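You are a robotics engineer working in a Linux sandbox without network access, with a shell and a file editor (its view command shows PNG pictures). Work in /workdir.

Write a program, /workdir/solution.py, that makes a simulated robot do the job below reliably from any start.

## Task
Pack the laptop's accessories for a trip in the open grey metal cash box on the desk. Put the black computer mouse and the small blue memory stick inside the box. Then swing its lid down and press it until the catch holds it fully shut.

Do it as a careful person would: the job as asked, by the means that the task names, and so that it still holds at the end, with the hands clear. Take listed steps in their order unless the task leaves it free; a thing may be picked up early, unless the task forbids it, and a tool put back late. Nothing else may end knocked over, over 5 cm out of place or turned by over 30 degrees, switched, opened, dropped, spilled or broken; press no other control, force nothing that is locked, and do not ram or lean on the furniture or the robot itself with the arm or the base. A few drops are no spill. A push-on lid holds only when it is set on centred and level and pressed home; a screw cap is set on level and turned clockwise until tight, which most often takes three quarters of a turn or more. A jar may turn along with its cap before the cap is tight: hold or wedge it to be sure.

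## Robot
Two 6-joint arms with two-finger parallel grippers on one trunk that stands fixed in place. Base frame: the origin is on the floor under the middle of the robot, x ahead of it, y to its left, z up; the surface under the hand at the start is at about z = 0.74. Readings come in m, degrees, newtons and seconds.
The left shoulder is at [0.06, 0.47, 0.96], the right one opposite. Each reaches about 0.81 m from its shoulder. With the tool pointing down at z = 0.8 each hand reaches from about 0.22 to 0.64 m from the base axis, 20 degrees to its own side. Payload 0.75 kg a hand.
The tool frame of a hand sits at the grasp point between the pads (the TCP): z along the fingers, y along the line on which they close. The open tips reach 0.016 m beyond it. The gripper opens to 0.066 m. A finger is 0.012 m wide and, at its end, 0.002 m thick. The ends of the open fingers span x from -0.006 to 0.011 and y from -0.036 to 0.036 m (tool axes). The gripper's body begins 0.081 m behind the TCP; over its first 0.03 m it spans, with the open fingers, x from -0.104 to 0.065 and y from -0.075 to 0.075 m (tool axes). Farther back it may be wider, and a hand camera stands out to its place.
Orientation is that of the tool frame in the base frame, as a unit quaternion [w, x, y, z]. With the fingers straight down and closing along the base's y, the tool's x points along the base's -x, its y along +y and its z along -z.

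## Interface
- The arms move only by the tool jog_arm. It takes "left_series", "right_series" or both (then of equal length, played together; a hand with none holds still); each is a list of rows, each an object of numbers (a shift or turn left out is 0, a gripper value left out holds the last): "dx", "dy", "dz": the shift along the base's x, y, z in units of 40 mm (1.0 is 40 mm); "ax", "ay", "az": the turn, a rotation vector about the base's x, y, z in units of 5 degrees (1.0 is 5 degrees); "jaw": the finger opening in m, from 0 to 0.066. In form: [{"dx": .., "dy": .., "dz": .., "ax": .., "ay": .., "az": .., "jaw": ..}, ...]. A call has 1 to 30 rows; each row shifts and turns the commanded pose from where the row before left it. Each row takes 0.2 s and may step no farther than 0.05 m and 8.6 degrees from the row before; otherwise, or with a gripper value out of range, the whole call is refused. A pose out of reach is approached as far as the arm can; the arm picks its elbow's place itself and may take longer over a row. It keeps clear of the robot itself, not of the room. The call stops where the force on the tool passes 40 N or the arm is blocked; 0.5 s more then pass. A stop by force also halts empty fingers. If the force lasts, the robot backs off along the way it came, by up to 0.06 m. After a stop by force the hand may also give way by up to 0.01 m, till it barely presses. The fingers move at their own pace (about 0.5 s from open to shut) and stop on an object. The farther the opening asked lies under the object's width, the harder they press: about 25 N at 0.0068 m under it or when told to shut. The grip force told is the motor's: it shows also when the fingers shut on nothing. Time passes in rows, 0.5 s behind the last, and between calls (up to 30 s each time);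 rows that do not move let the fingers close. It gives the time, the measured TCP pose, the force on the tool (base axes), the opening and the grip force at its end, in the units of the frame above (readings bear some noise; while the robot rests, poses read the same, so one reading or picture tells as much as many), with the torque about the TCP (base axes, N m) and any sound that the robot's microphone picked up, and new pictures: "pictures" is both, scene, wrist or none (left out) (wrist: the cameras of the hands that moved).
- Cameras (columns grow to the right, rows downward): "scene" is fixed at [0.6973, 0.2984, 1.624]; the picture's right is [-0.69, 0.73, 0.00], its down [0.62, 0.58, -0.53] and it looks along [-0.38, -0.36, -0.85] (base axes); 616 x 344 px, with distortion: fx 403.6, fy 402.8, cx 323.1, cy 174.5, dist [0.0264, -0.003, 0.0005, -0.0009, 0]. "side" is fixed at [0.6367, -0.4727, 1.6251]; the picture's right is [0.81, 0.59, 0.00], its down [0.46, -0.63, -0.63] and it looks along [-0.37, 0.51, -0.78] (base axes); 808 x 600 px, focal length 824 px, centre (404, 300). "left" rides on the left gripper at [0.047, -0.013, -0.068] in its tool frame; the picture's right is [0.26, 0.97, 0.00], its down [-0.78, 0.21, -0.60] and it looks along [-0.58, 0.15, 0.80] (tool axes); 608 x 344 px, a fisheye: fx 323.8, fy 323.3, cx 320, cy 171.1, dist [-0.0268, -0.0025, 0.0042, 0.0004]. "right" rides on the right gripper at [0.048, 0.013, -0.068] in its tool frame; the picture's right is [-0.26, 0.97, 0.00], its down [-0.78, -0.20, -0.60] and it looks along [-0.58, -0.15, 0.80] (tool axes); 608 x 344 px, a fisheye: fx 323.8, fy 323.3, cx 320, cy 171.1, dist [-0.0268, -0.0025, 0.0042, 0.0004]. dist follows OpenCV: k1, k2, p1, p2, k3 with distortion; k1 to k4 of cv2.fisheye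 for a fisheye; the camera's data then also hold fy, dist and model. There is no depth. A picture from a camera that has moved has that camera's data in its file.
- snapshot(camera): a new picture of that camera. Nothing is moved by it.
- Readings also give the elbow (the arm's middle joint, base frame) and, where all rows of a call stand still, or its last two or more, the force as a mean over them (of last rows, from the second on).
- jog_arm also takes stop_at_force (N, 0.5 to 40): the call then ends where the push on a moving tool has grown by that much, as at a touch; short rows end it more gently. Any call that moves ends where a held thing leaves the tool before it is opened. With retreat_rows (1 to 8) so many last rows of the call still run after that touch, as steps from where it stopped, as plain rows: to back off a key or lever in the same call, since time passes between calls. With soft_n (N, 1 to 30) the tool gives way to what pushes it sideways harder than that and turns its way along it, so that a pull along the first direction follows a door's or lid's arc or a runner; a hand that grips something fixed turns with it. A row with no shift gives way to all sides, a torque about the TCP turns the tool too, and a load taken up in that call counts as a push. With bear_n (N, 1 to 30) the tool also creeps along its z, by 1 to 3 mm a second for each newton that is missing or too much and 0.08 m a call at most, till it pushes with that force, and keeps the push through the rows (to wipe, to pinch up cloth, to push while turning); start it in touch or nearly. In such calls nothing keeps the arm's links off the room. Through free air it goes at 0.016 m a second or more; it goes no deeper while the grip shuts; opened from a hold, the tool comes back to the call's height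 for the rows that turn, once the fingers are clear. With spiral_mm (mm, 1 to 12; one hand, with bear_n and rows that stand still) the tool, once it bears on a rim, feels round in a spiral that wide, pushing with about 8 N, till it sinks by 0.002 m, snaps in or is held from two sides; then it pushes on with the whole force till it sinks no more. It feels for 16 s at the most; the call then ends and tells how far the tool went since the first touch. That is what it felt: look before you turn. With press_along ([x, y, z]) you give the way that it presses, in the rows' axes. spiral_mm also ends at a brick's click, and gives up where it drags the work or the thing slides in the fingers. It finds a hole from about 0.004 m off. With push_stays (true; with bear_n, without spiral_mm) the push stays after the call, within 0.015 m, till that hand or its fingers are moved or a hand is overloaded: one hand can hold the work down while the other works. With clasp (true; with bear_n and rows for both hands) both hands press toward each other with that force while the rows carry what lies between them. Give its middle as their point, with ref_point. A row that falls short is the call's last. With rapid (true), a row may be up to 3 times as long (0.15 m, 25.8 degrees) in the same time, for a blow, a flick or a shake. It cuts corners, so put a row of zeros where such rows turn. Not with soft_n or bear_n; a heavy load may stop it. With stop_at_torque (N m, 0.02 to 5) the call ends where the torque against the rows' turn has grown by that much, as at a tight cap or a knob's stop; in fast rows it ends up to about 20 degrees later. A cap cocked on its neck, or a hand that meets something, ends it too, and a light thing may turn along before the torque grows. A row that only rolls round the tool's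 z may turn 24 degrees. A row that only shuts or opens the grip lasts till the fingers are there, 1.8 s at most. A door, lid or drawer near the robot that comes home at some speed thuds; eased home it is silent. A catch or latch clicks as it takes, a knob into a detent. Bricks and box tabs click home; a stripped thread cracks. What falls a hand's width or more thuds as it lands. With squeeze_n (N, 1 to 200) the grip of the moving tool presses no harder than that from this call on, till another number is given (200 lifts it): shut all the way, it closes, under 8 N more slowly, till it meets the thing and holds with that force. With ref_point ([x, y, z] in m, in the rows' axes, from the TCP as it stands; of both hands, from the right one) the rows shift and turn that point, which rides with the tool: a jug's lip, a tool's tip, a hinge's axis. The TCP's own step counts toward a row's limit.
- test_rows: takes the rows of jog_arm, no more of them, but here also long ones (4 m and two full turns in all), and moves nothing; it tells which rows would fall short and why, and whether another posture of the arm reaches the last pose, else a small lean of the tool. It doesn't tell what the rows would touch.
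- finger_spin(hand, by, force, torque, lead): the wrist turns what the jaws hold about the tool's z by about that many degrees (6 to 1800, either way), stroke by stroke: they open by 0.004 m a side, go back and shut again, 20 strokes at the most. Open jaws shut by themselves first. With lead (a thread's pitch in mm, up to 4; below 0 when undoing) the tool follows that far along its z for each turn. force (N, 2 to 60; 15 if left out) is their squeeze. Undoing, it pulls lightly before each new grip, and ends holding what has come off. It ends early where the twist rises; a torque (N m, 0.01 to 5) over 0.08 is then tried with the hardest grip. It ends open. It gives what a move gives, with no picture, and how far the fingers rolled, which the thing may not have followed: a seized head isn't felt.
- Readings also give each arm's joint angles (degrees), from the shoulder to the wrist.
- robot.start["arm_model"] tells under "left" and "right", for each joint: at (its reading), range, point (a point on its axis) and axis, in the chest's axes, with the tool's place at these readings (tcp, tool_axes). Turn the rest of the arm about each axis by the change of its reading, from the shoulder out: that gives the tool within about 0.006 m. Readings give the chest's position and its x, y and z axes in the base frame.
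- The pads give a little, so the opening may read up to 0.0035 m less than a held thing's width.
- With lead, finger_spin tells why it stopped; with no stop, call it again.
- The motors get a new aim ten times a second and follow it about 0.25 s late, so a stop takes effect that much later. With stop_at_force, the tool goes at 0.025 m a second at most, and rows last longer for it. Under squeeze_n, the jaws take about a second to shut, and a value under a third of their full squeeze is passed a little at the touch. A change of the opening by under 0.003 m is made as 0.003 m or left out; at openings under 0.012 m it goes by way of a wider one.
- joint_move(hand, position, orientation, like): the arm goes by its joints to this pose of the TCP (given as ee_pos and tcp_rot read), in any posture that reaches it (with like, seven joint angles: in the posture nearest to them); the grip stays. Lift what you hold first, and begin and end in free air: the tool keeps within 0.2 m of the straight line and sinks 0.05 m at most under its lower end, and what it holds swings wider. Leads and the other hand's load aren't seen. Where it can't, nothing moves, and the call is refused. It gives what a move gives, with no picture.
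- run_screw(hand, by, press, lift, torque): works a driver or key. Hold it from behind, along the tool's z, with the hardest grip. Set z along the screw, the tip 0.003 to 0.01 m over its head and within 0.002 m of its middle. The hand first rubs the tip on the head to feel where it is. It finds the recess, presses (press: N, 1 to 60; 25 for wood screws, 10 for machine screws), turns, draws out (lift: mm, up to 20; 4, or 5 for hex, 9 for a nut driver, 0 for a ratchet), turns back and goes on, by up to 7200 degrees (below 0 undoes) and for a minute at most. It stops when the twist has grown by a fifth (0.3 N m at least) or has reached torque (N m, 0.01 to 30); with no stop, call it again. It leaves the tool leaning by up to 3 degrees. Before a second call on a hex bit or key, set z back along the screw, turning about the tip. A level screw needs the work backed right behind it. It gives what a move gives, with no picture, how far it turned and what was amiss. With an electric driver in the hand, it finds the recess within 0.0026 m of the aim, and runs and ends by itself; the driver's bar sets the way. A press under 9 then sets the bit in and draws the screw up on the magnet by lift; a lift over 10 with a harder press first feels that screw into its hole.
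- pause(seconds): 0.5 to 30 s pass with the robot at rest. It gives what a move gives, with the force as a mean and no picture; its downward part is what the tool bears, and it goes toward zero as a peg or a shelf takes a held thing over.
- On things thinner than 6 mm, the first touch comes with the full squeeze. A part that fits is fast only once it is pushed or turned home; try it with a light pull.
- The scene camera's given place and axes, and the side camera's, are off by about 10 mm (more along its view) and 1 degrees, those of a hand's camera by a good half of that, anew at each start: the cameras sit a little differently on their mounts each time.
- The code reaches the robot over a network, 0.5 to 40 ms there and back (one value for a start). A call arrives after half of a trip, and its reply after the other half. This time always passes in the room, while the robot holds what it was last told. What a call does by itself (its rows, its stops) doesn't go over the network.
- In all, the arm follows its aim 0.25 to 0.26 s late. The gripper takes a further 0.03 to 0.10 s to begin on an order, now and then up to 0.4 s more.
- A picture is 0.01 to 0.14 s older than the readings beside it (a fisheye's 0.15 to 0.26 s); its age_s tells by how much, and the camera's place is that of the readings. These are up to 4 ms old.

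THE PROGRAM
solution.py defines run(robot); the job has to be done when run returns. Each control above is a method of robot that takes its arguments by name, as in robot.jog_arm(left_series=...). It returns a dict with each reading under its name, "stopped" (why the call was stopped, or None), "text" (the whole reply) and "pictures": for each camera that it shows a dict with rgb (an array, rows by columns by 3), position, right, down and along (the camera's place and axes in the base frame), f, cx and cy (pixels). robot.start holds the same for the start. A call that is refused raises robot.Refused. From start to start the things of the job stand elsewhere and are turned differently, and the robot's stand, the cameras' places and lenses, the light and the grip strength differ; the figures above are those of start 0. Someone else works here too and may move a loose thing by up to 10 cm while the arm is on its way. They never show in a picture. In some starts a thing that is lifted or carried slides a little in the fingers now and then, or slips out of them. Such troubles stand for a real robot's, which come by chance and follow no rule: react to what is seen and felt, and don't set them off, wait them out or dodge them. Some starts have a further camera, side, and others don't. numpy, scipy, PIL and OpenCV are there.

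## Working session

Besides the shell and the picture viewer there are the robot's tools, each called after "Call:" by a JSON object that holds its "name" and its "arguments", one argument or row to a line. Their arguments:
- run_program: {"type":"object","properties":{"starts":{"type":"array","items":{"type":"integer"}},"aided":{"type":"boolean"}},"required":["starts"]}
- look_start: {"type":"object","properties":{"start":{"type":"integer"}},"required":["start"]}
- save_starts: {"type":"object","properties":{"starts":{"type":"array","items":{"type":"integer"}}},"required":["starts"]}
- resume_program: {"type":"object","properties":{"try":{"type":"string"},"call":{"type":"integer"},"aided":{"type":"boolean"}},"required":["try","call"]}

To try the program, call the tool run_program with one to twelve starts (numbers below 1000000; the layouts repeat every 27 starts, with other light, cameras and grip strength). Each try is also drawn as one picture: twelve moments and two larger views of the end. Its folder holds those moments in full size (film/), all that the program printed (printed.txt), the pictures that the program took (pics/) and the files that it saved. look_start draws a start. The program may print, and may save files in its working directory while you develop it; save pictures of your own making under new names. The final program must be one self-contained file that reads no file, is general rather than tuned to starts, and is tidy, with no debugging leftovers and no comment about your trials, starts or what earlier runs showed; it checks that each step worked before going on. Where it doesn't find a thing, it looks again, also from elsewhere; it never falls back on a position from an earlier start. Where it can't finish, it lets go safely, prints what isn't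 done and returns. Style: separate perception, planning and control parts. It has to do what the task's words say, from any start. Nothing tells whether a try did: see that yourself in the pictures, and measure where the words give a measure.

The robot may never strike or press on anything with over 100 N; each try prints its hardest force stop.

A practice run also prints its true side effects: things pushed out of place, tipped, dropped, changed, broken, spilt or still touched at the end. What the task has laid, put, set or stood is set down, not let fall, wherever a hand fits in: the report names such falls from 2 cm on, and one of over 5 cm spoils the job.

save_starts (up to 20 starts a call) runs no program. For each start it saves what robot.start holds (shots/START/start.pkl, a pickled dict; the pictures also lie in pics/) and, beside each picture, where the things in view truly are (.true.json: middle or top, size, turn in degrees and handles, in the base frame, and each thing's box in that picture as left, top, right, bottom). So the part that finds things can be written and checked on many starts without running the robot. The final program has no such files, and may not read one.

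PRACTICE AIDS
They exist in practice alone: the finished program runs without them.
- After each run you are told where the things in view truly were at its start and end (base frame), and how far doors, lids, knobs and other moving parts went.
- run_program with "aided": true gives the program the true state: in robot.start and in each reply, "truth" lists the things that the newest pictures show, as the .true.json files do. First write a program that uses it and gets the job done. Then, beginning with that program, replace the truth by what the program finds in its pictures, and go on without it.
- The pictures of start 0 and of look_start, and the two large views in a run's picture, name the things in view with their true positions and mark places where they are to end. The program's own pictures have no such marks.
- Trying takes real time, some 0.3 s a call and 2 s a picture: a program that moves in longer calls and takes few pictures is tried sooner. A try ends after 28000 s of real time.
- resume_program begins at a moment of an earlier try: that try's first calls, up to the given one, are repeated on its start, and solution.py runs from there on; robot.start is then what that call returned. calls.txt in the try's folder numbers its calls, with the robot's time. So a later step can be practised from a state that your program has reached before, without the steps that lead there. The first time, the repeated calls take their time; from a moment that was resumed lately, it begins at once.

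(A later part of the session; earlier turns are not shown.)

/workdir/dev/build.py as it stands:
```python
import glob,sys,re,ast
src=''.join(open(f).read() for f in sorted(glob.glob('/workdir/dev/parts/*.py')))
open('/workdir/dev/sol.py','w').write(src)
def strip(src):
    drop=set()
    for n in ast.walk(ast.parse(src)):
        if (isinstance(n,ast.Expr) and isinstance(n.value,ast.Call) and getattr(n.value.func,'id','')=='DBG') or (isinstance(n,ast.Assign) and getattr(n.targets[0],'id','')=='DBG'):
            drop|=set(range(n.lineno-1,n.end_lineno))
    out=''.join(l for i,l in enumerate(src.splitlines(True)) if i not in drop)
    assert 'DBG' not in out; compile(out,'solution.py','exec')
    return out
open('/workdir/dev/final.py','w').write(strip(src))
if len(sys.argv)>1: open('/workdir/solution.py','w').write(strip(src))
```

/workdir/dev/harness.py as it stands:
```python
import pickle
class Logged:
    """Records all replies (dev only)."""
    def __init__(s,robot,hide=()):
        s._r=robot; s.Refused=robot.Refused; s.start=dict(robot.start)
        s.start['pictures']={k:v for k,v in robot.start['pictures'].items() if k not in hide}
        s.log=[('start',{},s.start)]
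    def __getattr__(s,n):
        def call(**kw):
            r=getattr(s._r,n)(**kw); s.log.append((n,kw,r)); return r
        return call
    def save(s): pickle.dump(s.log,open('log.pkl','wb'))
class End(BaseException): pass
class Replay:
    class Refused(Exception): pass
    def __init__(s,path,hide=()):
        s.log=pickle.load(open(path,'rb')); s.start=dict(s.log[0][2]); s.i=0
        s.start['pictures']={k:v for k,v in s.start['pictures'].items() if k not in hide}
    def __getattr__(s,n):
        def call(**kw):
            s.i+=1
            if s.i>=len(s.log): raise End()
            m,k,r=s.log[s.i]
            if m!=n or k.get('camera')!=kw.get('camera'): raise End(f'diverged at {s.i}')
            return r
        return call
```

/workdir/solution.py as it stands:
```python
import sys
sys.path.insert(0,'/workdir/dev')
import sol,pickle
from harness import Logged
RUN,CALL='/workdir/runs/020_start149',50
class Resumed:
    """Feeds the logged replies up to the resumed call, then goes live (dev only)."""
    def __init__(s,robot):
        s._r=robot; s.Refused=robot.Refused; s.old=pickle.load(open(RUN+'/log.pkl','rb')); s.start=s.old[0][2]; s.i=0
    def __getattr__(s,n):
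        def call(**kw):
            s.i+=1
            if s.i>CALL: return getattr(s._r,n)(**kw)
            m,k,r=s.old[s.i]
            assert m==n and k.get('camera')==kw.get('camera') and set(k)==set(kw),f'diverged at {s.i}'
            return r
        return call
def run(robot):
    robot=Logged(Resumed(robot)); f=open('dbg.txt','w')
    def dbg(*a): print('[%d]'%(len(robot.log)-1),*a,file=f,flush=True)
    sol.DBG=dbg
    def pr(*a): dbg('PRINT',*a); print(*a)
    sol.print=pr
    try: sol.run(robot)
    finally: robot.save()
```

```bash
cd /workdir; ls runs | tail -5; wc -l dev/parts/*.py; cat dev/devrun.py
```

```text
020_start150
020_start152
020_start170
020_start184
021_start149
   20 dev/parts/00_head.py
  247 dev/parts/10_geom.py
  167 dev/parts/15_models.py
  201 dev/parts/20_views.py
  127 dev/parts/22_shapes.py
  109 dev/parts/24_things.py
   83 dev/parts/30_desk.py
  333 dev/parts/40_plan.py
  214 dev/parts/50_control.py
  460 dev/parts/60_job.py
 1961 total
import sys
sys.path.insert(0,'/workdir/dev')
import sol,time
from harness import Logged
HIDE=()
def run(robot):
    robot=Logged(robot,HIDE); f=open('dbg.txt','w')
    def dbg(*a): print('[%d]'%(len(robot.log)-1),*a,file=f,flush=True)
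    sol.DBG=dbg
    def pr(*a): dbg('PRINT',*a); print(*a)
    sol.print=pr
    try: sol.run(robot)
    finally: robot.save()
```

```bash
cd /workdir; python dev/build.py; cat dev/parts/40_plan.py
```

```text
# =============================================================================
# Planning
# =============================================================================

DOWN = np.diag([-1.0, 1.0, -1.0])  # fingers down, closing along y
BAD, HOPELESS = 30.0, 1000.0


class Room:
    """Rates postures of one arm by their distance from obstacles and from the arm's limits.

    The ends of the fingers may come up to the blocks given as touched.
    """
    FINGER_ENDS = 6

    def __init__(self, model, spheres, blocks, touched=None):
        self.model, self.spheres, self.touched = model, spheres, touched
        self.blocks = blocks if touched else Blocks.joined([blocks, DESK_TOP])

    def clearance(self, joints):
        centres, radii = arm_spheres(self.model, joints, self.spheres)
        clearance = np.min(self.blocks.distance(centres) - radii, -1)
        if self.touched:
            rest = self.touched.distance(centres[..., self.FINGER_ENDS:, :]) - radii[self.FINGER_ENDS:]
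            clearance = np.minimum(clearance, np.min(rest, -1) + 0.008)
        return clearance

    def cost(self, joints, wary=0.007):
        slack = self.model.slack(joints)
        cost = np.full(slack.shape, HOPELESS)
        within = slack > 1.0 * DEG
        if within.any():
            cost[within] = 2.5 * np.exp(-slack[within] / (4 * DEG)) + crowding(self.clearance(joints[within]), wary)
        return cost

    def worst_cost(self, poses):
        """For many alternatives, the highest cost among a list of poses."""
        cost = np.zeros(poses[0].p.shape[:-1])
        for pose in poses:
            alive = cost < BAD
            cost[alive] = np.maximum(cost[alive], self.cost(self.model.joints(pose.pick(alive))))
        return np.where(cost < BAD, cost, HOPELESS)


def crowding(clearance, wary=0.007):
    nearness = np.exp(np.minimum(-clearance / wary, 4))
    return 3 * nearness + 4 * nearness ** 2


def parked(model):
    """Joint angles that keep an arm beside the desk and out of the cameras' way."""
    heading = turn_about(2, np.sign(model.shoulder[1]) * 50 * DEG)
    return model.joints(Pose(model.shoulder + heading @ [0.22, 0, 0.13], heading @ DOWN))


def plan_path(room, start, goal, risk=None):
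    """Joint angles along a smooth path that keeps clear and shuns the risk of places; None if there is none."""
    rng = np.random.default_rng(0)
    t = np.linspace(0, 1, 30)[:, None]
    bends = np.hstack([4 * t * (1 - t) ** 3, 6 * t ** 2 * (1 - t) ** 2, 4 * t ** 3 * (1 - t)])
    straight = start + t * (goal - start)
    least = min(0.008, np.min(room.clearance(np.array([start, goal]))) - 0.003)

    def rate(paths):
        steps = np.linalg.norm(np.diff(paths, axis=1) * [0.5, 0.4, 0.3, 0.05, 0.1, 0.03], axis=-1)
        clearance, slack = room.clearance(paths), room.model.slack(paths)
        burden = 1 + 25 * np.exp(np.minimum(-clearance / 0.012, 2)) + 5 * np.exp(np.minimum(-slack / (3 * DEG), 2))
        if risk:
            burden += risk(room.model.pose(paths).p)
        faults = np.maximum(least - clearance, 0) * 300 + np.maximum(-slack[:, 1:-1], 0).max(1, keepdims=True) * 3
        return np.sum(steps * (burden[:, 1:] + burden[:, :-1]) / 2, 1) + faults.sum(1), faults.sum(1) == 0

    size = np.clip(np.abs(goal - start)[:3].max() * 2, 0.2, 1)
    mean, spread = np.zeros((3, 6)), np.tile([0.25, 0.35, 0.35, 0.15, 0.3, 0.3], (3, 1)) * size
    best = mean
    for _ in range(9):
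        offsets = mean + spread * rng.normal(size=(110, 3, 6))
        offsets[0], offsets[1] = best, mean
        costs, clear = rate(straight + bends @ offsets)
        order = np.argsort(costs)
        best, elite = offsets[order[0]], offsets[order[:14]]
        mean, spread = elite.mean(0), 0.35 * spread + 0.75 * elite.std(0)
    return straight + bends @ best if clear[order[0]] else None


def plan_look(room, eye, joints_now, target, distance, earlier=()):
    """Joint angles from which the hand camera sees the target, from another side than earlier; or None."""
    sights = unit(np.c_[grid(*[np.arange(-0.9, 0.91, 0.15)] * 2), -np.ones(13 * 13)])
    ray = eye.nominal.rays(eye.nominal.centre - [0, 70])
    swing = np.cross(DOWN @ ray, sights)
    aimed = turn(unit(swing) * np.arccos(sights @ DOWN @ ray)[:, None]) @ DOWN
    rolls = np.arange(0, 360, 20) * DEG
    R = (turn(sights[:, None] * rolls[:, None]) @ aimed[:, None]).reshape(-1, 3, 3)
    sights = np.repeat(sights, len(rolls), 0)
    eyes = target - distance * sights
    joints = room.model.joints(Pose(eyes - R @ eye.nominal.position, R))
    cost = (room.cost(joints, wary=0.015) + 2 * (1 + sights[:, 2]) + 2 * (1 + R[:, 2, 2])
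            + 0.15 * np.abs(joints - joints_now).sum(1))
    if room.blocks.distance(target) > 0:
        cost += 3 * room.blocks.hide(np.broadcast_to(target, eyes.shape), eyes)
    for position in earlier:
        cost += 2 * np.exp(-np.sum((eyes - position) ** 2, 1) / 0.1 ** 2)
    best = np.argmin(cost)
    return joints[best] if cost[best] < 8 else None


LEANS = grid(np.arange(-40, 41, 8), np.arange(-18, 19, 9)) * DEG  # about the closing line and the thing's length
ALL_LEANS = np.arange(len(LEANS))
APPROACH, LIFT = 0.085, 0.075
TWINS = np.array([[0, 0, 0, 0], [0, 0, np.pi, 0]])  # added to a state: as it is, and end for end
Move = namedtuple("Move", "hand lean start end slides")  # start and end are states of the thing


def holding_pose(thing, lean, state):
    """The tool's pose, fingertips on the ground, on a thing in this state; lean and state may hold many."""
    pitch, roll = LEANS[lean].T
    R = DOWN @ turn_about(1, pitch) @ turn_about(0, roll)
    tip_height = np.abs(np.sin(roll)) * thing.opening / 2 + np.abs(np.sin(pitch)) * 0.005
    tip = thing.WAIST * UP + R[..., 2] * ((tip_height - thing.WAIST) / R[..., 2, 2])[..., None]
    heading = turn_about(2, state[..., 2])
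    origin = upright(state[..., 0], state[..., 1], DESK_Z + state[..., 3])
    return Pose(origin + (heading @ (tip - R @ TIP)[..., None])[..., 0], heading @ R)


def upward(pose):
    """The way up that keeps a thing midway between the fingers."""
    return unit(UP - pose.R[..., 1] * pose.R[..., 2:, 1])


def way_up(pose):
    return [pose.shifted(share * LIFT * upward(pose)) for share in (0, 0.25, 0.6, 1)]


def way_in(pose):
    return [pose.shifted(-share * APPROACH * pose.R[..., 2]) for share in (0.5, 1)]


def loaded_spheres(thing, lean):
    """The spheres of a hand with the thing in it."""
    hold = holding_pose(thing, lean, np.zeros(4))
    centres = (thing.spheres[:, :3] + DESK_Z * UP - hold.p) @ hold.R
    return np.r_[hand_spheres(2 * thing.half[1]), np.c_[centres, thing.spheres[:, 3]]]


class MovePlanner:
    """Chooses how to take a thing and where to put it: into the box, or where a hand can take it on from.

    A hand that leans sideways has one fingertip above the thing's waist. It can't lift the
    thing then, but it can slide it out of a tight spot.
    """
    RELAY, SLIDE = 1.2, 1.5

    def __init__(self, models, desk, thing, shunned):
        self.desk, self.thing, self.obstacles = desk, thing, desk.obstacles(without=thing)
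        self.rooms = {hand: Room(model, hand_spheres(thing.opening), self.obstacles, DESK_TOP)
                      for hand, model in models.items()}
        self.lean_cost = 0.5 * np.sum(((LEANS - [4 * DEG, 0]) / [30 * DEG, 12 * DEG]) ** 2, 1)
        self.lifting = ALL_LEANS[np.abs(np.sin(LEANS[:, 1])) * (thing.opening / 2 + thing.half[1]) < thing.WAIST]
        inside, inside_cost = self._box_states(shunned)
        packing = {hand: self._stations(hand, inside, False) + inside_cost[:, None] for hand in HANDS}
        self.outside, outside_cost = self._desk_states(shunned)
        setting = {hand: self._stations(hand, self.outside, True) + outside_cost[:, None] for hand in HANDS}
        relay_costs = self._taking_costs(setting, packing) + self.RELAY
        self.states = np.r_[inside, self.outside]
        self.finisher = np.r_[np.full(len(inside), -1), relay_costs.argmin(0)]  # the hand that takes it on, if any
        self.onward = {hand: np.r_[packing[hand], setting[hand] + relay_costs.min(0)[:, None]] for hand in HANDS}
        self.slide_cost = self._taking_costs(setting, self.onward).min(0) + self.SLIDE

    def _taking_costs(self, stations, onward):
        """For each hand and state on the desk, the cost of lifting the thing there, by either end, and going on."""
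        costs = np.array([(stations[hand] + self.lean_cost + onward[hand].min(0)).min(1) for hand in HANDS])
        return np.repeat(costs.reshape(len(HANDS), -1, 2).min(2), 2, axis=1)

    def _crowding(self, states):
        centres = placed(self.thing.spheres[:, :3], states[..., :3])
        return crowding(self.obstacles.distance(centres).min(-1) - self.thing.half[1])

    def _states(self, places, yaws, level, shunned):
        """States with room for the thing, each next to its twin that is turned end for end, and their costs."""
        states = grid(np.arange(len(places)), yaws, [level])
        states = np.c_[places[states[:, 0].astype(int)], states[:, 1:]]
        cost = self._crowding(states)
        for place in shunned:
            cost += 2 * np.exp(-np.sum((states[:, :2] - place[:2]) ** 2, 1) / 0.03 ** 2)
        return (states[cost < 3, None] + TWINS).reshape(-1, 4), np.repeat(cost[cost < 3], 2)

    def _box_states(self, shunned):
        places = placed(grid(np.linspace(-0.09, 0.09, 13), np.linspace(-0.05, 0.046, 9), [0]), self.desk.box)[:, :2]
        states, cost = self._states(places, self.desk.box[2] + np.arange(0, 180, 15) * DEG, BOX_FLOOR, shunned)
        if len(self.desk.unpacked()) > 1:  # keeps one end of the box free for the other thing
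            along = unplaced(upright(states[:, 0], states[:, 1], DESK_Z), self.desk.box)[:, 0]
            cost += 15 * np.maximum(0.04 - np.abs(along), 0)
        return states, cost

    def _desk_states(self, shunned):
        places = self.desk.sure_places(self.thing.half[0] + 0.01)
        return self._states(places, np.arange(0, 180, 20) * DEG, 0.0, shunned)

    def _stations(self, hand, states, with_approach):
        """The cost of lifting the thing from each state, or setting it down there, by each lean."""
        pose = holding_pose(self.thing, self.lifting, states[:, None])
        costs = np.full((len(states), len(LEANS)), HOPELESS)
        costs[:, self.lifting] = self.rooms[hand].worst_cost(
            way_up(pose) + (way_in(pose) if with_approach else []))
        return costs

    def _lifts(self, hand, start, finishers=(-1, 0, 1)):
        """By each lean, the best move into the box and the best ones onto the desk for either hand, with costs."""
        costs = self._stations(hand, start[None], True) + self.lean_cost + self.onward[hand]
        best = [(np.argmin(np.where(self.finisher == finisher, costs[:, lean], np.inf)), lean)
                for finisher in finishers for lean in self.lifting]
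        return [(costs[end, lean], Move(hand, lean, start, self.states[end], False)) for end, lean in best]

    def _slides(self, hand, start):
        moves = self.outside - start
        moves[:, 2] = wrap(moves[:, 2])
        lengths = np.linalg.norm(moves[:, :2], axis=1)
        near = (lengths > 0.02) & (lengths < 0.13) & (np.abs(moves[:, 2]) < 45 * DEG) & (self.slide_cost < BAD)
        if not near.any():
            return []
        ways, room = start + np.linspace(0.2, 1, 5)[:, None, None] * moves[near], self.rooms[hand]
        poses = [holding_pose(self.thing, ALL_LEANS, states[:, None]) for states in ways]
        going = self.slide_cost[near] + self._crowding(ways).max(0) + 5 * lengths[near] + np.abs(moves[near, 2]) / 2
        going = going[:, None] + room.worst_cost(way_up(poses[-1]) + poses[:-1])
        first = holding_pose(self.thing, ALL_LEANS, start)
        costs = room.worst_cost([first] + way_in(first)) + self.lean_cost + going.min(0)
        return [(costs[lean], Move(hand, lean, start, ways[-1, np.argmin(going[:, lean])], True)) for lean in ALL_LEANS]

    def _carrying_path(self, move):
        model = self.rooms[move.hand].model
        ends = [model.joints(way_up(holding_pose(self.thing, move.lean, end))[-1]) for end in (move.start, move.end)]
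        room = Room(model, loaded_spheres(self.thing, move.lean), self.obstacles)
        return plan_path(room, *ends, self.desk.risk_of_fall)

    def _carrying_cost(self, move):
        """Grows where the thing has to be taken high, far or over unsafe ground."""
        if move.slides:
            return 0.0
        path = self._carrying_path(move)
        if path is None:
            return HOPELESS
        points = self.rooms[move.hand].model.pose(path).p
        return 0.6 * self.desk.risk_of_fall(points[1:]) @ np.linalg.norm(np.diff(points, axis=0), axis=1)

    def _later_carrying_cost(self, move):
        """The cost of carrying the thing from the end of the move into the box."""
        if ends_in_box(move):
            return 0.0
        cost, last = min((option for hand in HANDS for start in move.end + TWINS
                          for option in self._lifts(hand, start, finishers=[-1])), key=lambda pair: pair[0])
        return min(self._carrying_cost(last), 5) if cost < BAD else 2.0

    def best_move(self, tried):
        """The best next move, or None. Moves like those tried at this place count as worse, and so do detours."""
        state = self.desk.things[self.thing]
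        here = [old for old in tried if np.linalg.norm(old.start[:2] - state[:2]) < 0.025]

        def rated(options):
            return [(cost + sum(likeness(old, move) for old in here) + (0 if ends_in_box(move) else 0.3 * len(tried)),
                     move) for hand in HANDS for start in state + TWINS for cost, move in options(hand, start)]

        moves = rated(self._lifts)
        if min(cost for cost, _ in moves) > self.slide_cost.min(initial=HOPELESS):
            moves += rated(self._slides)
        best, least = None, HOPELESS / 2
        for cost, move in sorted(moves, key=lambda pair: pair[0])[:20]:
            if cost < least - 0.5:
                cost += self._carrying_cost(move) + self._later_carrying_cost(move)
                if cost < least:
                    best, least = move, cost
        DBG("  options", round(least, 1))
        return best

    def with_best_end(self, move):
        """The move with the best state in which to set the held thing down; None if there is none."""
        costs = self.onward[move.hand][:, move.lean]
        return move._replace(end=self.states[np.argmin(costs)]) if costs.min() < HOPELESS / 2 else None


def ends_in_box(move):
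    return move.end[3] == BOX_FLOOR


def likeness(one, other):
    if one.slides != other.slides:
        return 0.0
    same_side = one.hand == other.hand and abs(wrap(one.start[2] - other.start[2])) < 30 * DEG
    return 1.5 if same_side and np.abs(LEANS[one.lean] - LEANS[other.lean]).max() < 10 * DEG else 0.5


def pushing_orientations():
    """Orientations of a hand that pushes with its fingertips, and a cost that grows with their lean."""
    leans = np.r_[[[0, 0]], grid([12, 24, 36, 48], np.arange(0, 360, 30))] * DEG
    tilts = turn(leans[:, :1] * upright(np.cos(leans[:, 1]), np.sin(leans[:, 1]), 0))
    spins = turn_about(2, np.arange(0, 360, 30) * DEG) @ DOWN
    return (tilts[:, None] @ spins).reshape(-1, 3, 3), np.repeat(0.5 * (leans[:, 0] / (30 * DEG)) ** 2, len(spins))


def best_stroke(models, desk, waypoints, place_cost):
    """The hand and the poses that best take shut fingertips through the waypoints; None if none can.

    A waypoint is the tips' places (one for each alternative) and the lid's angle then.
    """
    R, lean_cost = pushing_orientations()
    surroundings, best, least = Blocks.joined(desk.surroundings()), None, HOPELESS / 2
    poses = [Pose(placed(tips, desk.box)[:, None] - R @ TIP, np.broadcast_to(R, (len(tips),) + R.shape))
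             for tips, _ in waypoints]
    for hand, model in models.items():
        rooms = [Room(model, hand_spheres(0), surroundings, box_shape(angle).bulk.at(desk.box))
                 for _, angle in waypoints]
        cost = np.max([room.worst_cost([pose]) for room, pose in zip(rooms, poses)], 0) + lean_cost + place_cost[:, None]
        if cost.min() < least:
            index, least = np.unravel_index(np.argmin(cost), cost.shape), cost.min()
            best = hand, [pose.pick(index) for pose in poses]
    return best


def plan_swing(models, desk):
    """A stroke that comes down behind the open lid and pushes it over until it sinks by its own weight."""
    along, out = np.linspace(-0.09, 0.09, 7), 0.135
    behind = box_lid(LID_OPEN)(along, out, LID_THICK + 0.055)
    arc = [(box_lid(angle)(along, out, LID_THICK + 0.014), angle) for angle in np.linspace(LID_OPEN, 45 * DEG, 5)]
    return best_stroke(models, desk, [(behind + 0.03 * UP, LID_OPEN), (behind, LID_OPEN)] + arc, 30 * along ** 2)


def plan_press(models, desk):
    """A stroke down onto the lowered lid, near its catch and beside its handle."""
    along, out = grid(np.linspace(-0.09, 0.09, 7), [0.115, 0.13, 0.145]).T
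    top = box_lid(0.0)(along, out, LID_THICK)
    return best_stroke(models, desk, [(top + 0.05 * UP, 0.0), (top, 0.0), (top - 0.025 * UP, 0.0)],
                       60 * along ** 2 + 12 * (0.145 - out))
```

```bash
cd /workdir; cat dev/parts/60_job.py
```

```text
# =============================================================================
# The job
# =============================================================================

class Job:
    """Looks the desk over, packs both things and shuts the lid, checking each step."""
    # Places that a hand looks at to see the whole desk.
    SURVEY = (("left", (0.42, -0.1)), ("left", (0.3, 0.12)), ("left", (0.58, 0.08)), ("left", (0.5, 0.33)),
              ("right", (0.42, -0.22)), ("right", (0.58, -0.1)), ("right", (0.35, -0.05)))

    def __init__(self, robot):
        self.rig, self.desk = Rig(robot), Desk()
        self.models = {name: arm.model for name, arm in self.rig.arms.items()}
        self.viewpoints = []
        self.load = None  # the arm, the thing and its move, while a thing is held

    # --- moving about --------------------------------------------------------

    def room(self, arm):
        """The arm's room with what it holds and with the other arm in it."""
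        _, thing, move = self.load if self.load and self.load[0] is arm else (None, None, None)
        spheres = loaded_spheres(thing, move.lean) if thing else hand_spheres(arm.opening)
        other = self.rig.other(arm)
        blocks = [self.desk.obstacles(without=thing)]
        if not self.is_parked(other):
            centres, radii = arm_spheres(other.model, other.joints, hand_spheres(other.opening))
            blocks.append(Blocks(centres, np.tile(np.eye(3), (len(radii), 1, 1)), 0 * centres, radii + 0.01))
        return Room(arm.model, spheres, Blocks.joined(blocks))

    @staticmethod
    def is_parked(arm):
        return np.abs(arm.joints - parked(arm.model)).max() < 8 * DEG

    def travel(self, arm, joints):
        loaded = bool(self.load) and self.load[0] is arm
        for _ in range(4):
            path = plan_path(self.room(arm), arm.joints, joints, self.desk.risk_of_fall if loaded else None)
            if path is not None and (arm.follow(path, pace=0.7 if loaded else 1.0, sag=0.015 if loaded else 0.008)
                                     or np.abs(arm.joints - joints).max() < 6 * DEG):
                return
            self.withdraw(arm)
        raise Trouble(f"there is no clear way for the {arm.name} arm")

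    def park(self, arm):
        if not self.is_parked(arm):
            self.travel(arm, parked(arm.model))

    def take_turn(self, hand):
        """The arm of that name, with the other one out of its way."""
        arm = self.rig.arms[hand]
        self.park(self.rig.other(arm))
        return arm

    def open_hand(self, arm, opening):
        if abs(arm.opening - opening) > 0.004:
            arm.grip(opening)

    # --- looking -------------------------------------------------------------

    def look_at(self, hand, place, distance=0.43, afresh=False):
        """A shot of a place on the desk by a hand camera, as a list; empty if the hand can't get to see it."""
        arm = self.take_turn(hand)
        self.open_hand(arm, FULL_OPEN)
        target = np.r_[place[:2], DESK_Z + 0.02]
        joints = plan_look(self.room(arm), arm.eye, arm.joints, target, distance, self.viewpoints if afresh else ())
        if joints is None:
            return []
        self.travel(arm, joints)
        self.viewpoints.append(arm.eye.camera(arm.pose).position)
        shot = self.rig.shot(hand)
        arm.eye.learn(shot.rgb)
        return [shot]

    def look_around(self, afresh):
        shots = [shot for hand, place in self.SURVEY for shot in self.look_at(hand, place, afresh=afresh)]
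        self.park(self.rig.arms["right"])
        return shots + self.rig.fixed_shots()

    def views(self, shots, known=None):
        return [self.rig.view(shot, known) for shot in shots]

    def sight(self, thing, shots, zone=DESK_ZONE):
        return sight_thing(thing, self.views(shots), self.desk.hiding(), zone, thing in self.desk.touched)

    def nearer_hand(self, place):
        return min(HANDS, key=lambda hand: np.linalg.norm(self.models[hand].shoulder[:2] - place[:2]))

    def survey(self):
        """Finds the box, gauges the cameras on it and finds everything else."""
        desk, shots = self.desk, []
        for arm in self.rig.arms.values():
            arm.eye.learn(self.rig.robot.start["pictures"][arm.name]["rgb"])
        for afresh in (False, True):
            shots += self.look_around(afresh)
            if desk.box is None:
                self.gauge_on_box(shots)
            if desk.box is None:
                continue
            for shape in BYSTANDERS:
                if shape not in desk.bystanders:
                    known = Blocks.joined([OPEN_BOX.bulk.at(desk.box)] + desk.standing())
                    spot = find_bystander(shape, self.views(shots, known), DESK_ZONE, known)
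                    if spot is not None:
                        desk.bystanders[shape] = spot
            if len(desk.bystanders) == len(BYSTANDERS):
                break
        if desk.box is None:
            raise Trouble("the cash box was not found")
        desk.explored = True
        for thing in (MOUSE, STICK):
            self.note(thing, agreed_state(self.sight(thing, shots), witnesses=2))
        DBG("survey", desk.box.round(3), {k.name: v.round(3) for k, v in (desk.bystanders | desk.things).items()},
            [(a.eye.support, (a.model.tilt / DEG).round(1)) for a in self.rig.arms.values()])

    def gauge_on_box(self, shots):
        views = self.views(shots)
        spot = find_box(OPEN_BOX, views, DESK_ZONE)
        found = None if spot is None else fit_box(OPEN_BOX, views, spot)
        if found:
            self.rig.correct(*found)
            self.desk.box = found[1].spot

    def note(self, thing, state):
        """Takes down where a thing lies; returns whether there was anything to take down."""
        if state is None:
            return False
        inside = self.desk.depth_in_box(state) > 0
        self.desk.things[thing] = np.r_[state[:3], BOX_FLOOR if inside else 0.0]
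        if not inside:
            self.desk.stood_on.append(state[:2])
        return True

    def search(self, thing):
        """Looks for a thing near its last place, in the box and then all over, until two viewpoints agree on it."""
        last = self.desk.things.pop(thing, None)
        looks = [(self.nearer_hand(place), place) for place in (last, self.desk.box) if place is not None]
        sightings = []
        for count, (hand, place) in enumerate(looks + 2 * list(self.SURVEY)):
            shots = self.look_at(hand, place, afresh=count > len(self.SURVEY))
            news = self.sight(thing, shots + (self.rig.fixed_shots() if count < 2 else []))
            sightings += news
            hint = agreed_state(news, witnesses=1)
            if hint is not None and agreed_state(sightings, witnesses=2) is None:
                sightings += self.sight(thing, self.look_at(self.nearer_hand(hint), hint, distance=0.3, afresh=True))
            DBG("  search", count, [(one.state[:2].round(3), round(one.support, 2)) for one in sightings])
            if self.note(thing, agreed_state(sightings, witnesses=2)):
                return
        raise Trouble(f"the {thing.name} was not found")

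    def look_closely(self, arm, thing, expected):
        """Sights the thing from near by with the hand's camera and takes its state down; None if it isn't seen."""
        view, hiding, touched = self.rig.view(self.rig.shot(arm.name)), self.desk.hiding(), thing in self.desk.touched
        expected = np.r_[expected[:3], self.desk.things[thing][3]]
        sighting = fit_thing(thing, view, hiding, expected, 0.4 * thing.half[1], touched, least_shown=0.55)
        if sighting.support < 0.7:
            state = agreed_state(sight_thing(thing, [view], hiding, zone_around(expected, 0.14), touched), witnesses=1)
            if state is not None:
                state[2:] = expected[2] + wrap(state[2] - expected[2], np.pi), expected[3]
                sighting = fit_thing(thing, view, hiding, state, 0.2 * thing.half[1], touched)
        DBG("  close %s support %.2f rise %.0f %s" % (((sighting.state - expected) * [1e3, 1e3, 1 / DEG, 1e3]).round(1), sighting.support, sighting.rise * 1e3, "" if sighting.is_upright else "TIPPED"))
        if sighting.support < 0.55:
            return None
        self.note(thing, sighting.state)
        return sighting

    def box_has_moved(self, shots):
        """Checks the box's spot on these shots, and follows it if it is no longer there."""
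        desk, views = self.desk, self.views(shots)
        found = fit_box(desk.box_shape, views, desk.box)
        if not found or found[1].supports.max() < 0.5:
            spot = find_box(desk.box_shape, views, zone_around(desk.box, 0.14))
            other = None if spot is None else fit_box(desk.box_shape, views, spot)
            if other and other[1].supports.max() > max(0.45, found[1].supports.max() + 0.1 if found else 0):
                found = other
        DBG("  box check", found and (((found[1].spot - desk.box) * [1e3, 1e3, 1 / DEG]).round(1), found[1].supports.round(2)))
        if not found or found[1].supports.max() < 0.45:
            return False
        spot = found[1].spot
        if np.abs(placed(OPEN_BOX.footprint, spot) - placed(OPEN_BOX.footprint, desk.box)).max() < 0.012:
            return False
        for thing, state in desk.things.items():
            if desk.is_packed(thing):
                state[:3] = *placed(unplaced(np.r_[state[:2], DESK_Z], desk.box)[None], spot)[0, :2], \
                    state[2] + spot[2] - desk.box[2]
        desk.box = spot
        return True

    # --- packing -------------------------------------------------------------

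    def reach_round(self, thing, move):
        """Homes in on the thing by the hand's camera and lowers the open fingers round it to the ground.

        Returns the last sighting of the thing, or None if it lies elsewhere by now.
        """
        arm, state = self.take_turn(move.hand), move.start
        goal = holding_pose(thing, move.lean, state)
        self.open_hand(arm, thing.opening)
        self.travel(arm, arm.model.joints(way_in(goal)[-1]))
        for back in (APPROACH, 0.05, 0.036):
            arm.settle(goal.shifted(-back * goal.R[:, 2]), tolerance=0.004)
            sighting = self.look_closely(arm, thing, state)
            if sighting is None:
                raise Trouble(f"the {thing.name} is not where it was expected")
            state = sighting.state
            if np.linalg.norm(state[:2] - move.start[:2]) > 0.02 or abs(wrap(state[2] - move.start[2])) > 12 * DEG:
                return None
            goal = holding_pose(thing, move.lean, state)
        way = goal.R[:, 2]
        self.desk.touched.add(thing)
        arm.settle(goal.shifted(-back * way), tolerance=0.0015)
        short = arm.feel_for(goal, way)
        DBG("  touch short %.1f" % (short * 1e3))
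        arm.back_off(way)
        if short > 0.011:
            raise Trouble(f"the fingers did not get down beside the {thing.name}")
        return sighting

    def slide(self, thing, move):
        """Holds the thing lightly and slides it over the desk."""
        arm, way = self.rig.arms[move.hand], move.end - move.start
        DBG(" slide", way.round(3))
        count = int(max(np.linalg.norm(way[:2]) / 0.008, abs(way[2]) / (4 * DEG))) + 2
        arm.grip(0.0, squeeze=7)
        arm.skim([holding_pose(thing, move.lean, state) for state in np.linspace(move.start, move.end, count)])
        self.let_go(arm, thing, move.end)

    def lift(self, thing, move, leniency):
        """Grips the thing and lifts it, at first only a little to see that it stays in the fingers."""
        arm = self.rig.arms[move.hand]
        arm.grip(0.0)
        gripped, ground = arm.opening, arm.pose
        DBG("  grip", arm.opening)
        if not arm.holds(thing) or gripped < thing.firm_grip - leniency:
            raise Trouble(f"the fingers got no firm grip on the {thing.name}")
        self.load = arm, thing, move
        for height in (0.014, LIFT):
            arm.settle(ground.shifted(height * upward(ground)), tolerance=0.008)
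            DBG("  lift %.0f" % (arm.error(ground)[0][2] * -1e3), arm.opening)
            if not arm.holds(thing) or arm.opening < gripped - 0.0008 - leniency:
                raise Trouble(f"the {thing.name} slipped")

    def carry_over(self, state):
        """Takes the held thing to above the state; returns the pose in which it will rest there."""
        arm, thing, move = self.load
        goal = holding_pose(thing, move.lean, state)
        self.travel(arm, arm.model.joints(way_up(goal)[-1]))
        arm.settle(way_up(goal)[-1], tolerance=0.003)
        if not arm.holds(thing):
            raise Trouble(f"the {thing.name} slipped out")
        return goal

    def lower(self, goal):
        """Lowers the held thing until it rests; returns how far above the goal that is."""
        arm, up = self.load[0], upward(goal)
        short = arm.feel_for(goal, -up)
        DBG("  rests short %.1f" % (short * 1e3), arm.opening)
        arm.back_off(-up)
        return short

    def let_go(self, arm, thing, state):
        arm.grip(min(thing.opening, 2 * thing.half[1] + 0.012))
        self.load = None
        self.note(thing, state)
        arm.shift(LIFT * upward(arm.pose))

    def deliver(self, shunned):
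        """Puts the held thing at the end of its move, or at another place if that fails."""
        arm, thing, move = self.load
        for _ in range(4):
            DBG(" to", move.end.round(3), "in box" if self.desk.depth_in_box(move.end) > 0 else "relay")
            goal = self.carry_over(move.end)
            if not self.box_has_moved(self.rig.fixed_shots()):
                short = self.lower(goal)
                if short < 0.02:
                    return self.let_go(arm, thing, move.end)
                print(f"Trying another place: the {thing.name} met something on its way down.")
                arm.shift((LIFT - short) * upward(goal))
                shunned.append(move.end)
            move = MovePlanner(self.models, self.desk, thing, shunned).with_best_end(move)
            if move is None:
                break
        raise Trouble(f"no place was found for the {thing.name}")

    def withdraw(self, arm):
        """Takes a hand that is low over the desk up and away from whatever it is at."""
        low = DESK_Z + 0.1 - arm.pose.p[2]
        if low > 0:
            arm.shift(low * upward(arm.pose))

    def put_back(self):
        """Sets the held thing down where it was taken from."""
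        arm, thing, move = self.load
        goal = holding_pose(thing, move.lean, move.start)
        if np.linalg.norm(arm.error(goal)[0][:2]) > 0.025:
            self.carry_over(move.start)
        for _ in range(4):
            if self.lower(goal) < 0.012:
                break
        self.let_go(arm, thing, move.start)

    def free_hands(self):
        """After a trouble: sets down what is still held, opens the fingers and lifts them clear."""
        if self.load:
            arm, thing, _ = self.load
            if arm.holds(thing):
                self.put_back()
            else:
                self.load = None
                self.desk.things[thing][:2] = arm.pose.p[:2]
        for arm in self.rig.arms.values():
            if arm.pose.p[2] < DESK_Z + 0.06:
                self.open_hand(arm, max(arm.opening + 0.012, STICK.opening) if arm.opening < 0.05 else FULL_OPEN)
            self.withdraw(arm)

    def make_move(self, thing, move, leniency, shunned):
        """Slides or carries the thing; returns whether it is known where it lies then."""
        sighting = self.reach_round(thing, move)
        if sighting is None:
            return True
        move = move._replace(start=sighting.state)
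        if move.slides:
            self.slide(thing, move)
        else:
            self.lift(thing, move, leniency if sighting.is_upright else thing.half[1])
            self.deliver(shunned)
        return self.look_closely(self.rig.arms[move.hand], thing, self.desk.things[thing]) is not None

    def pack(self, thing):
        """Moves the thing, once or more often, until it is seen to lie in the box."""
        tried, shunned, troubles, located = [], [], 0, thing in self.desk.things
        for _ in range(10):
            if not located:
                self.search(thing)
            if self.desk.is_packed(thing):
                return
            move = MovePlanner(self.models, self.desk, thing, shunned).best_move(tried)
            if move is None:
                raise Trouble(f"the {thing.name} lies where no hand can take it")
            DBG(thing.name, self.desk.things[thing].round(3), move.hand, (LEANS[move.lean] / DEG).round(), round(move.start[2] / DEG))
            tried.append(move)
            try:
                located = self.make_move(thing, move, 0.0008 * troubles, shunned)
            except Trouble as trouble:
                print(f"Trying again: {trouble}.")
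                self.free_hands()
                troubles, located = troubles + 1, False
        if not located or not self.desk.is_packed(thing):
            raise Trouble(f"the {thing.name} could not be put into the box")

    def check_contents(self):
        """Looks into the box, and takes down where both things lie."""
        shots = self.look_at(self.nearer_hand(self.desk.box), self.desk.box, distance=0.33)
        self.box_has_moved(shots + self.rig.fixed_shots())
        for thing in (MOUSE, STICK):
            state = agreed_state(self.sight(thing, shots, zone_around(self.desk.box, 0.15)), witnesses=1)
            DBG("  contents", thing.name, None if state is None else state.round(3))
            if not self.note(thing, state):
                self.search(thing)

    def fill_box(self):
        """Packs both things; one that can't be had at first is tried again after the other."""
        for _ in range(3):
            for thing in self.desk.unpacked():
                try:
                    self.pack(thing)
                except Trouble as trouble:
                    print(f"Left for later: {trouble}.")
                    self.free_hands()
            self.check_contents()
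            if not self.desk.unpacked():
                return
        raise Trouble("packing failed again and again")

    # --- the lid -------------------------------------------------------------

    def reach_for_stroke(self, plan):
        """Plans a stroke and takes a shut hand to its first pose, anew if the box has moved meanwhile."""
        for _ in range(3):
            stroke = plan(self.models, self.desk)
            if stroke is None:
                break
            arm, poses = self.take_turn(stroke[0]), stroke[1]
            DBG(plan.__name__, arm.name, poses[0].p.round(3), poses[0].R[:, 2].round(2))
            self.open_hand(arm, 0.0)
            self.travel(arm, arm.model.joints(poses[0]))
            if not self.box_has_moved(self.rig.fixed_shots()):
                arm.settle(poses[0], tolerance=0.004)
                return arm, poses
        raise Trouble("no hand can reach the lid")

    def lid_is_down(self, hand):
        views = self.views(self.look_at(hand, self.desk.box, distance=0.4) + self.rig.fixed_shots())
        fits = [fit_box(shape, views, self.desk.box) for shape in (SHUT_BOX, OPEN_BOX)]
        shut, still_open = (np.sum((found[1].supports - 0.3).clip(0) ** 2) if found else 0 for found in fits)
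        DBG("  lid", [found and found[1].supports.round(2) for found in fits])
        return shut > max(still_open, 0.02)

    def swing_lid(self):
        arm, poses = self.reach_for_stroke(plan_swing)
        arm.follow(np.array([arm.model.joints(pose) for pose in poses]), pace=0.4)
        arm.rest(1.0)
        DBG("  swung", arm.clicks, (arm.error(poses[-1])[0] * 1e3).round())
        return arm

    def press_lid(self, force):
        arm, (_, top, _) = self.reach_for_stroke(plan_press)
        arm.feel_for(top, -UP)
        arm.press_down(force)
        DBG("  pressed", arm.clicks, round((arm.pose.p[2] - top.p[2]) * 1e3, 1), arm.force)
        arm.back_off(-UP, 0.06)

    def clicks(self):
        return sum(arm.clicks for arm in self.rig.arms.values())

    def shut_lid(self):
        """Swings the lid down and presses it until the catch is heard or felt to hold."""
        earlier = self.clicks()
        for _ in range(3):
            try:
                arm = self.swing_lid()
                if self.clicks() > earlier or self.lid_is_down(arm.name):
                    break
            except Trouble as trouble:
                print(f"Trying again: {trouble}.")
        else:
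            raise Trouble("the lid did not come down")
        self.desk.box_shape = SHUT_BOX
        for force in (20, 26, 30):
            try:
                self.press_lid(force)
            except Trouble as trouble:
                print(f"Trying again: {trouble}.")
                self.free_hands()
                continue
            if self.clicks() > earlier and self.lid_is_down(self.nearer_hand(self.desk.box)):
                return
        raise Trouble("the catch was not heard to hold the lid")

    def clear_away(self):
        self.free_hands()
        for arm in self.rig.arms.values():
            self.park(arm)


def run(robot):
    job = Job(robot)
    try:
        job.survey()
        job.fill_box()
        job.shut_lid()
        print("Done: the mouse and the memory stick are in the box and its lid is shut.")
    except Trouble as trouble:
        undone = [f"the {thing.name} is not in the box" for thing in job.desk.unpacked()] + ["the lid is not latched"]
        print(f"Not done, since {trouble}: {'; '.join(undone)}.")
    try:
        job.clear_away()
    except Trouble as trouble:
        print(f"The hands could not be taken clear: {trouble}.")
```

```bash
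cd /workdir; cp dev/devrun.py solution.py; cat solution.py | head -6
```

```text
import sys
sys.path.insert(0,'/workdir/dev')
import sol,time
from harness import Logged
HIDE=()
def run(robot):
```

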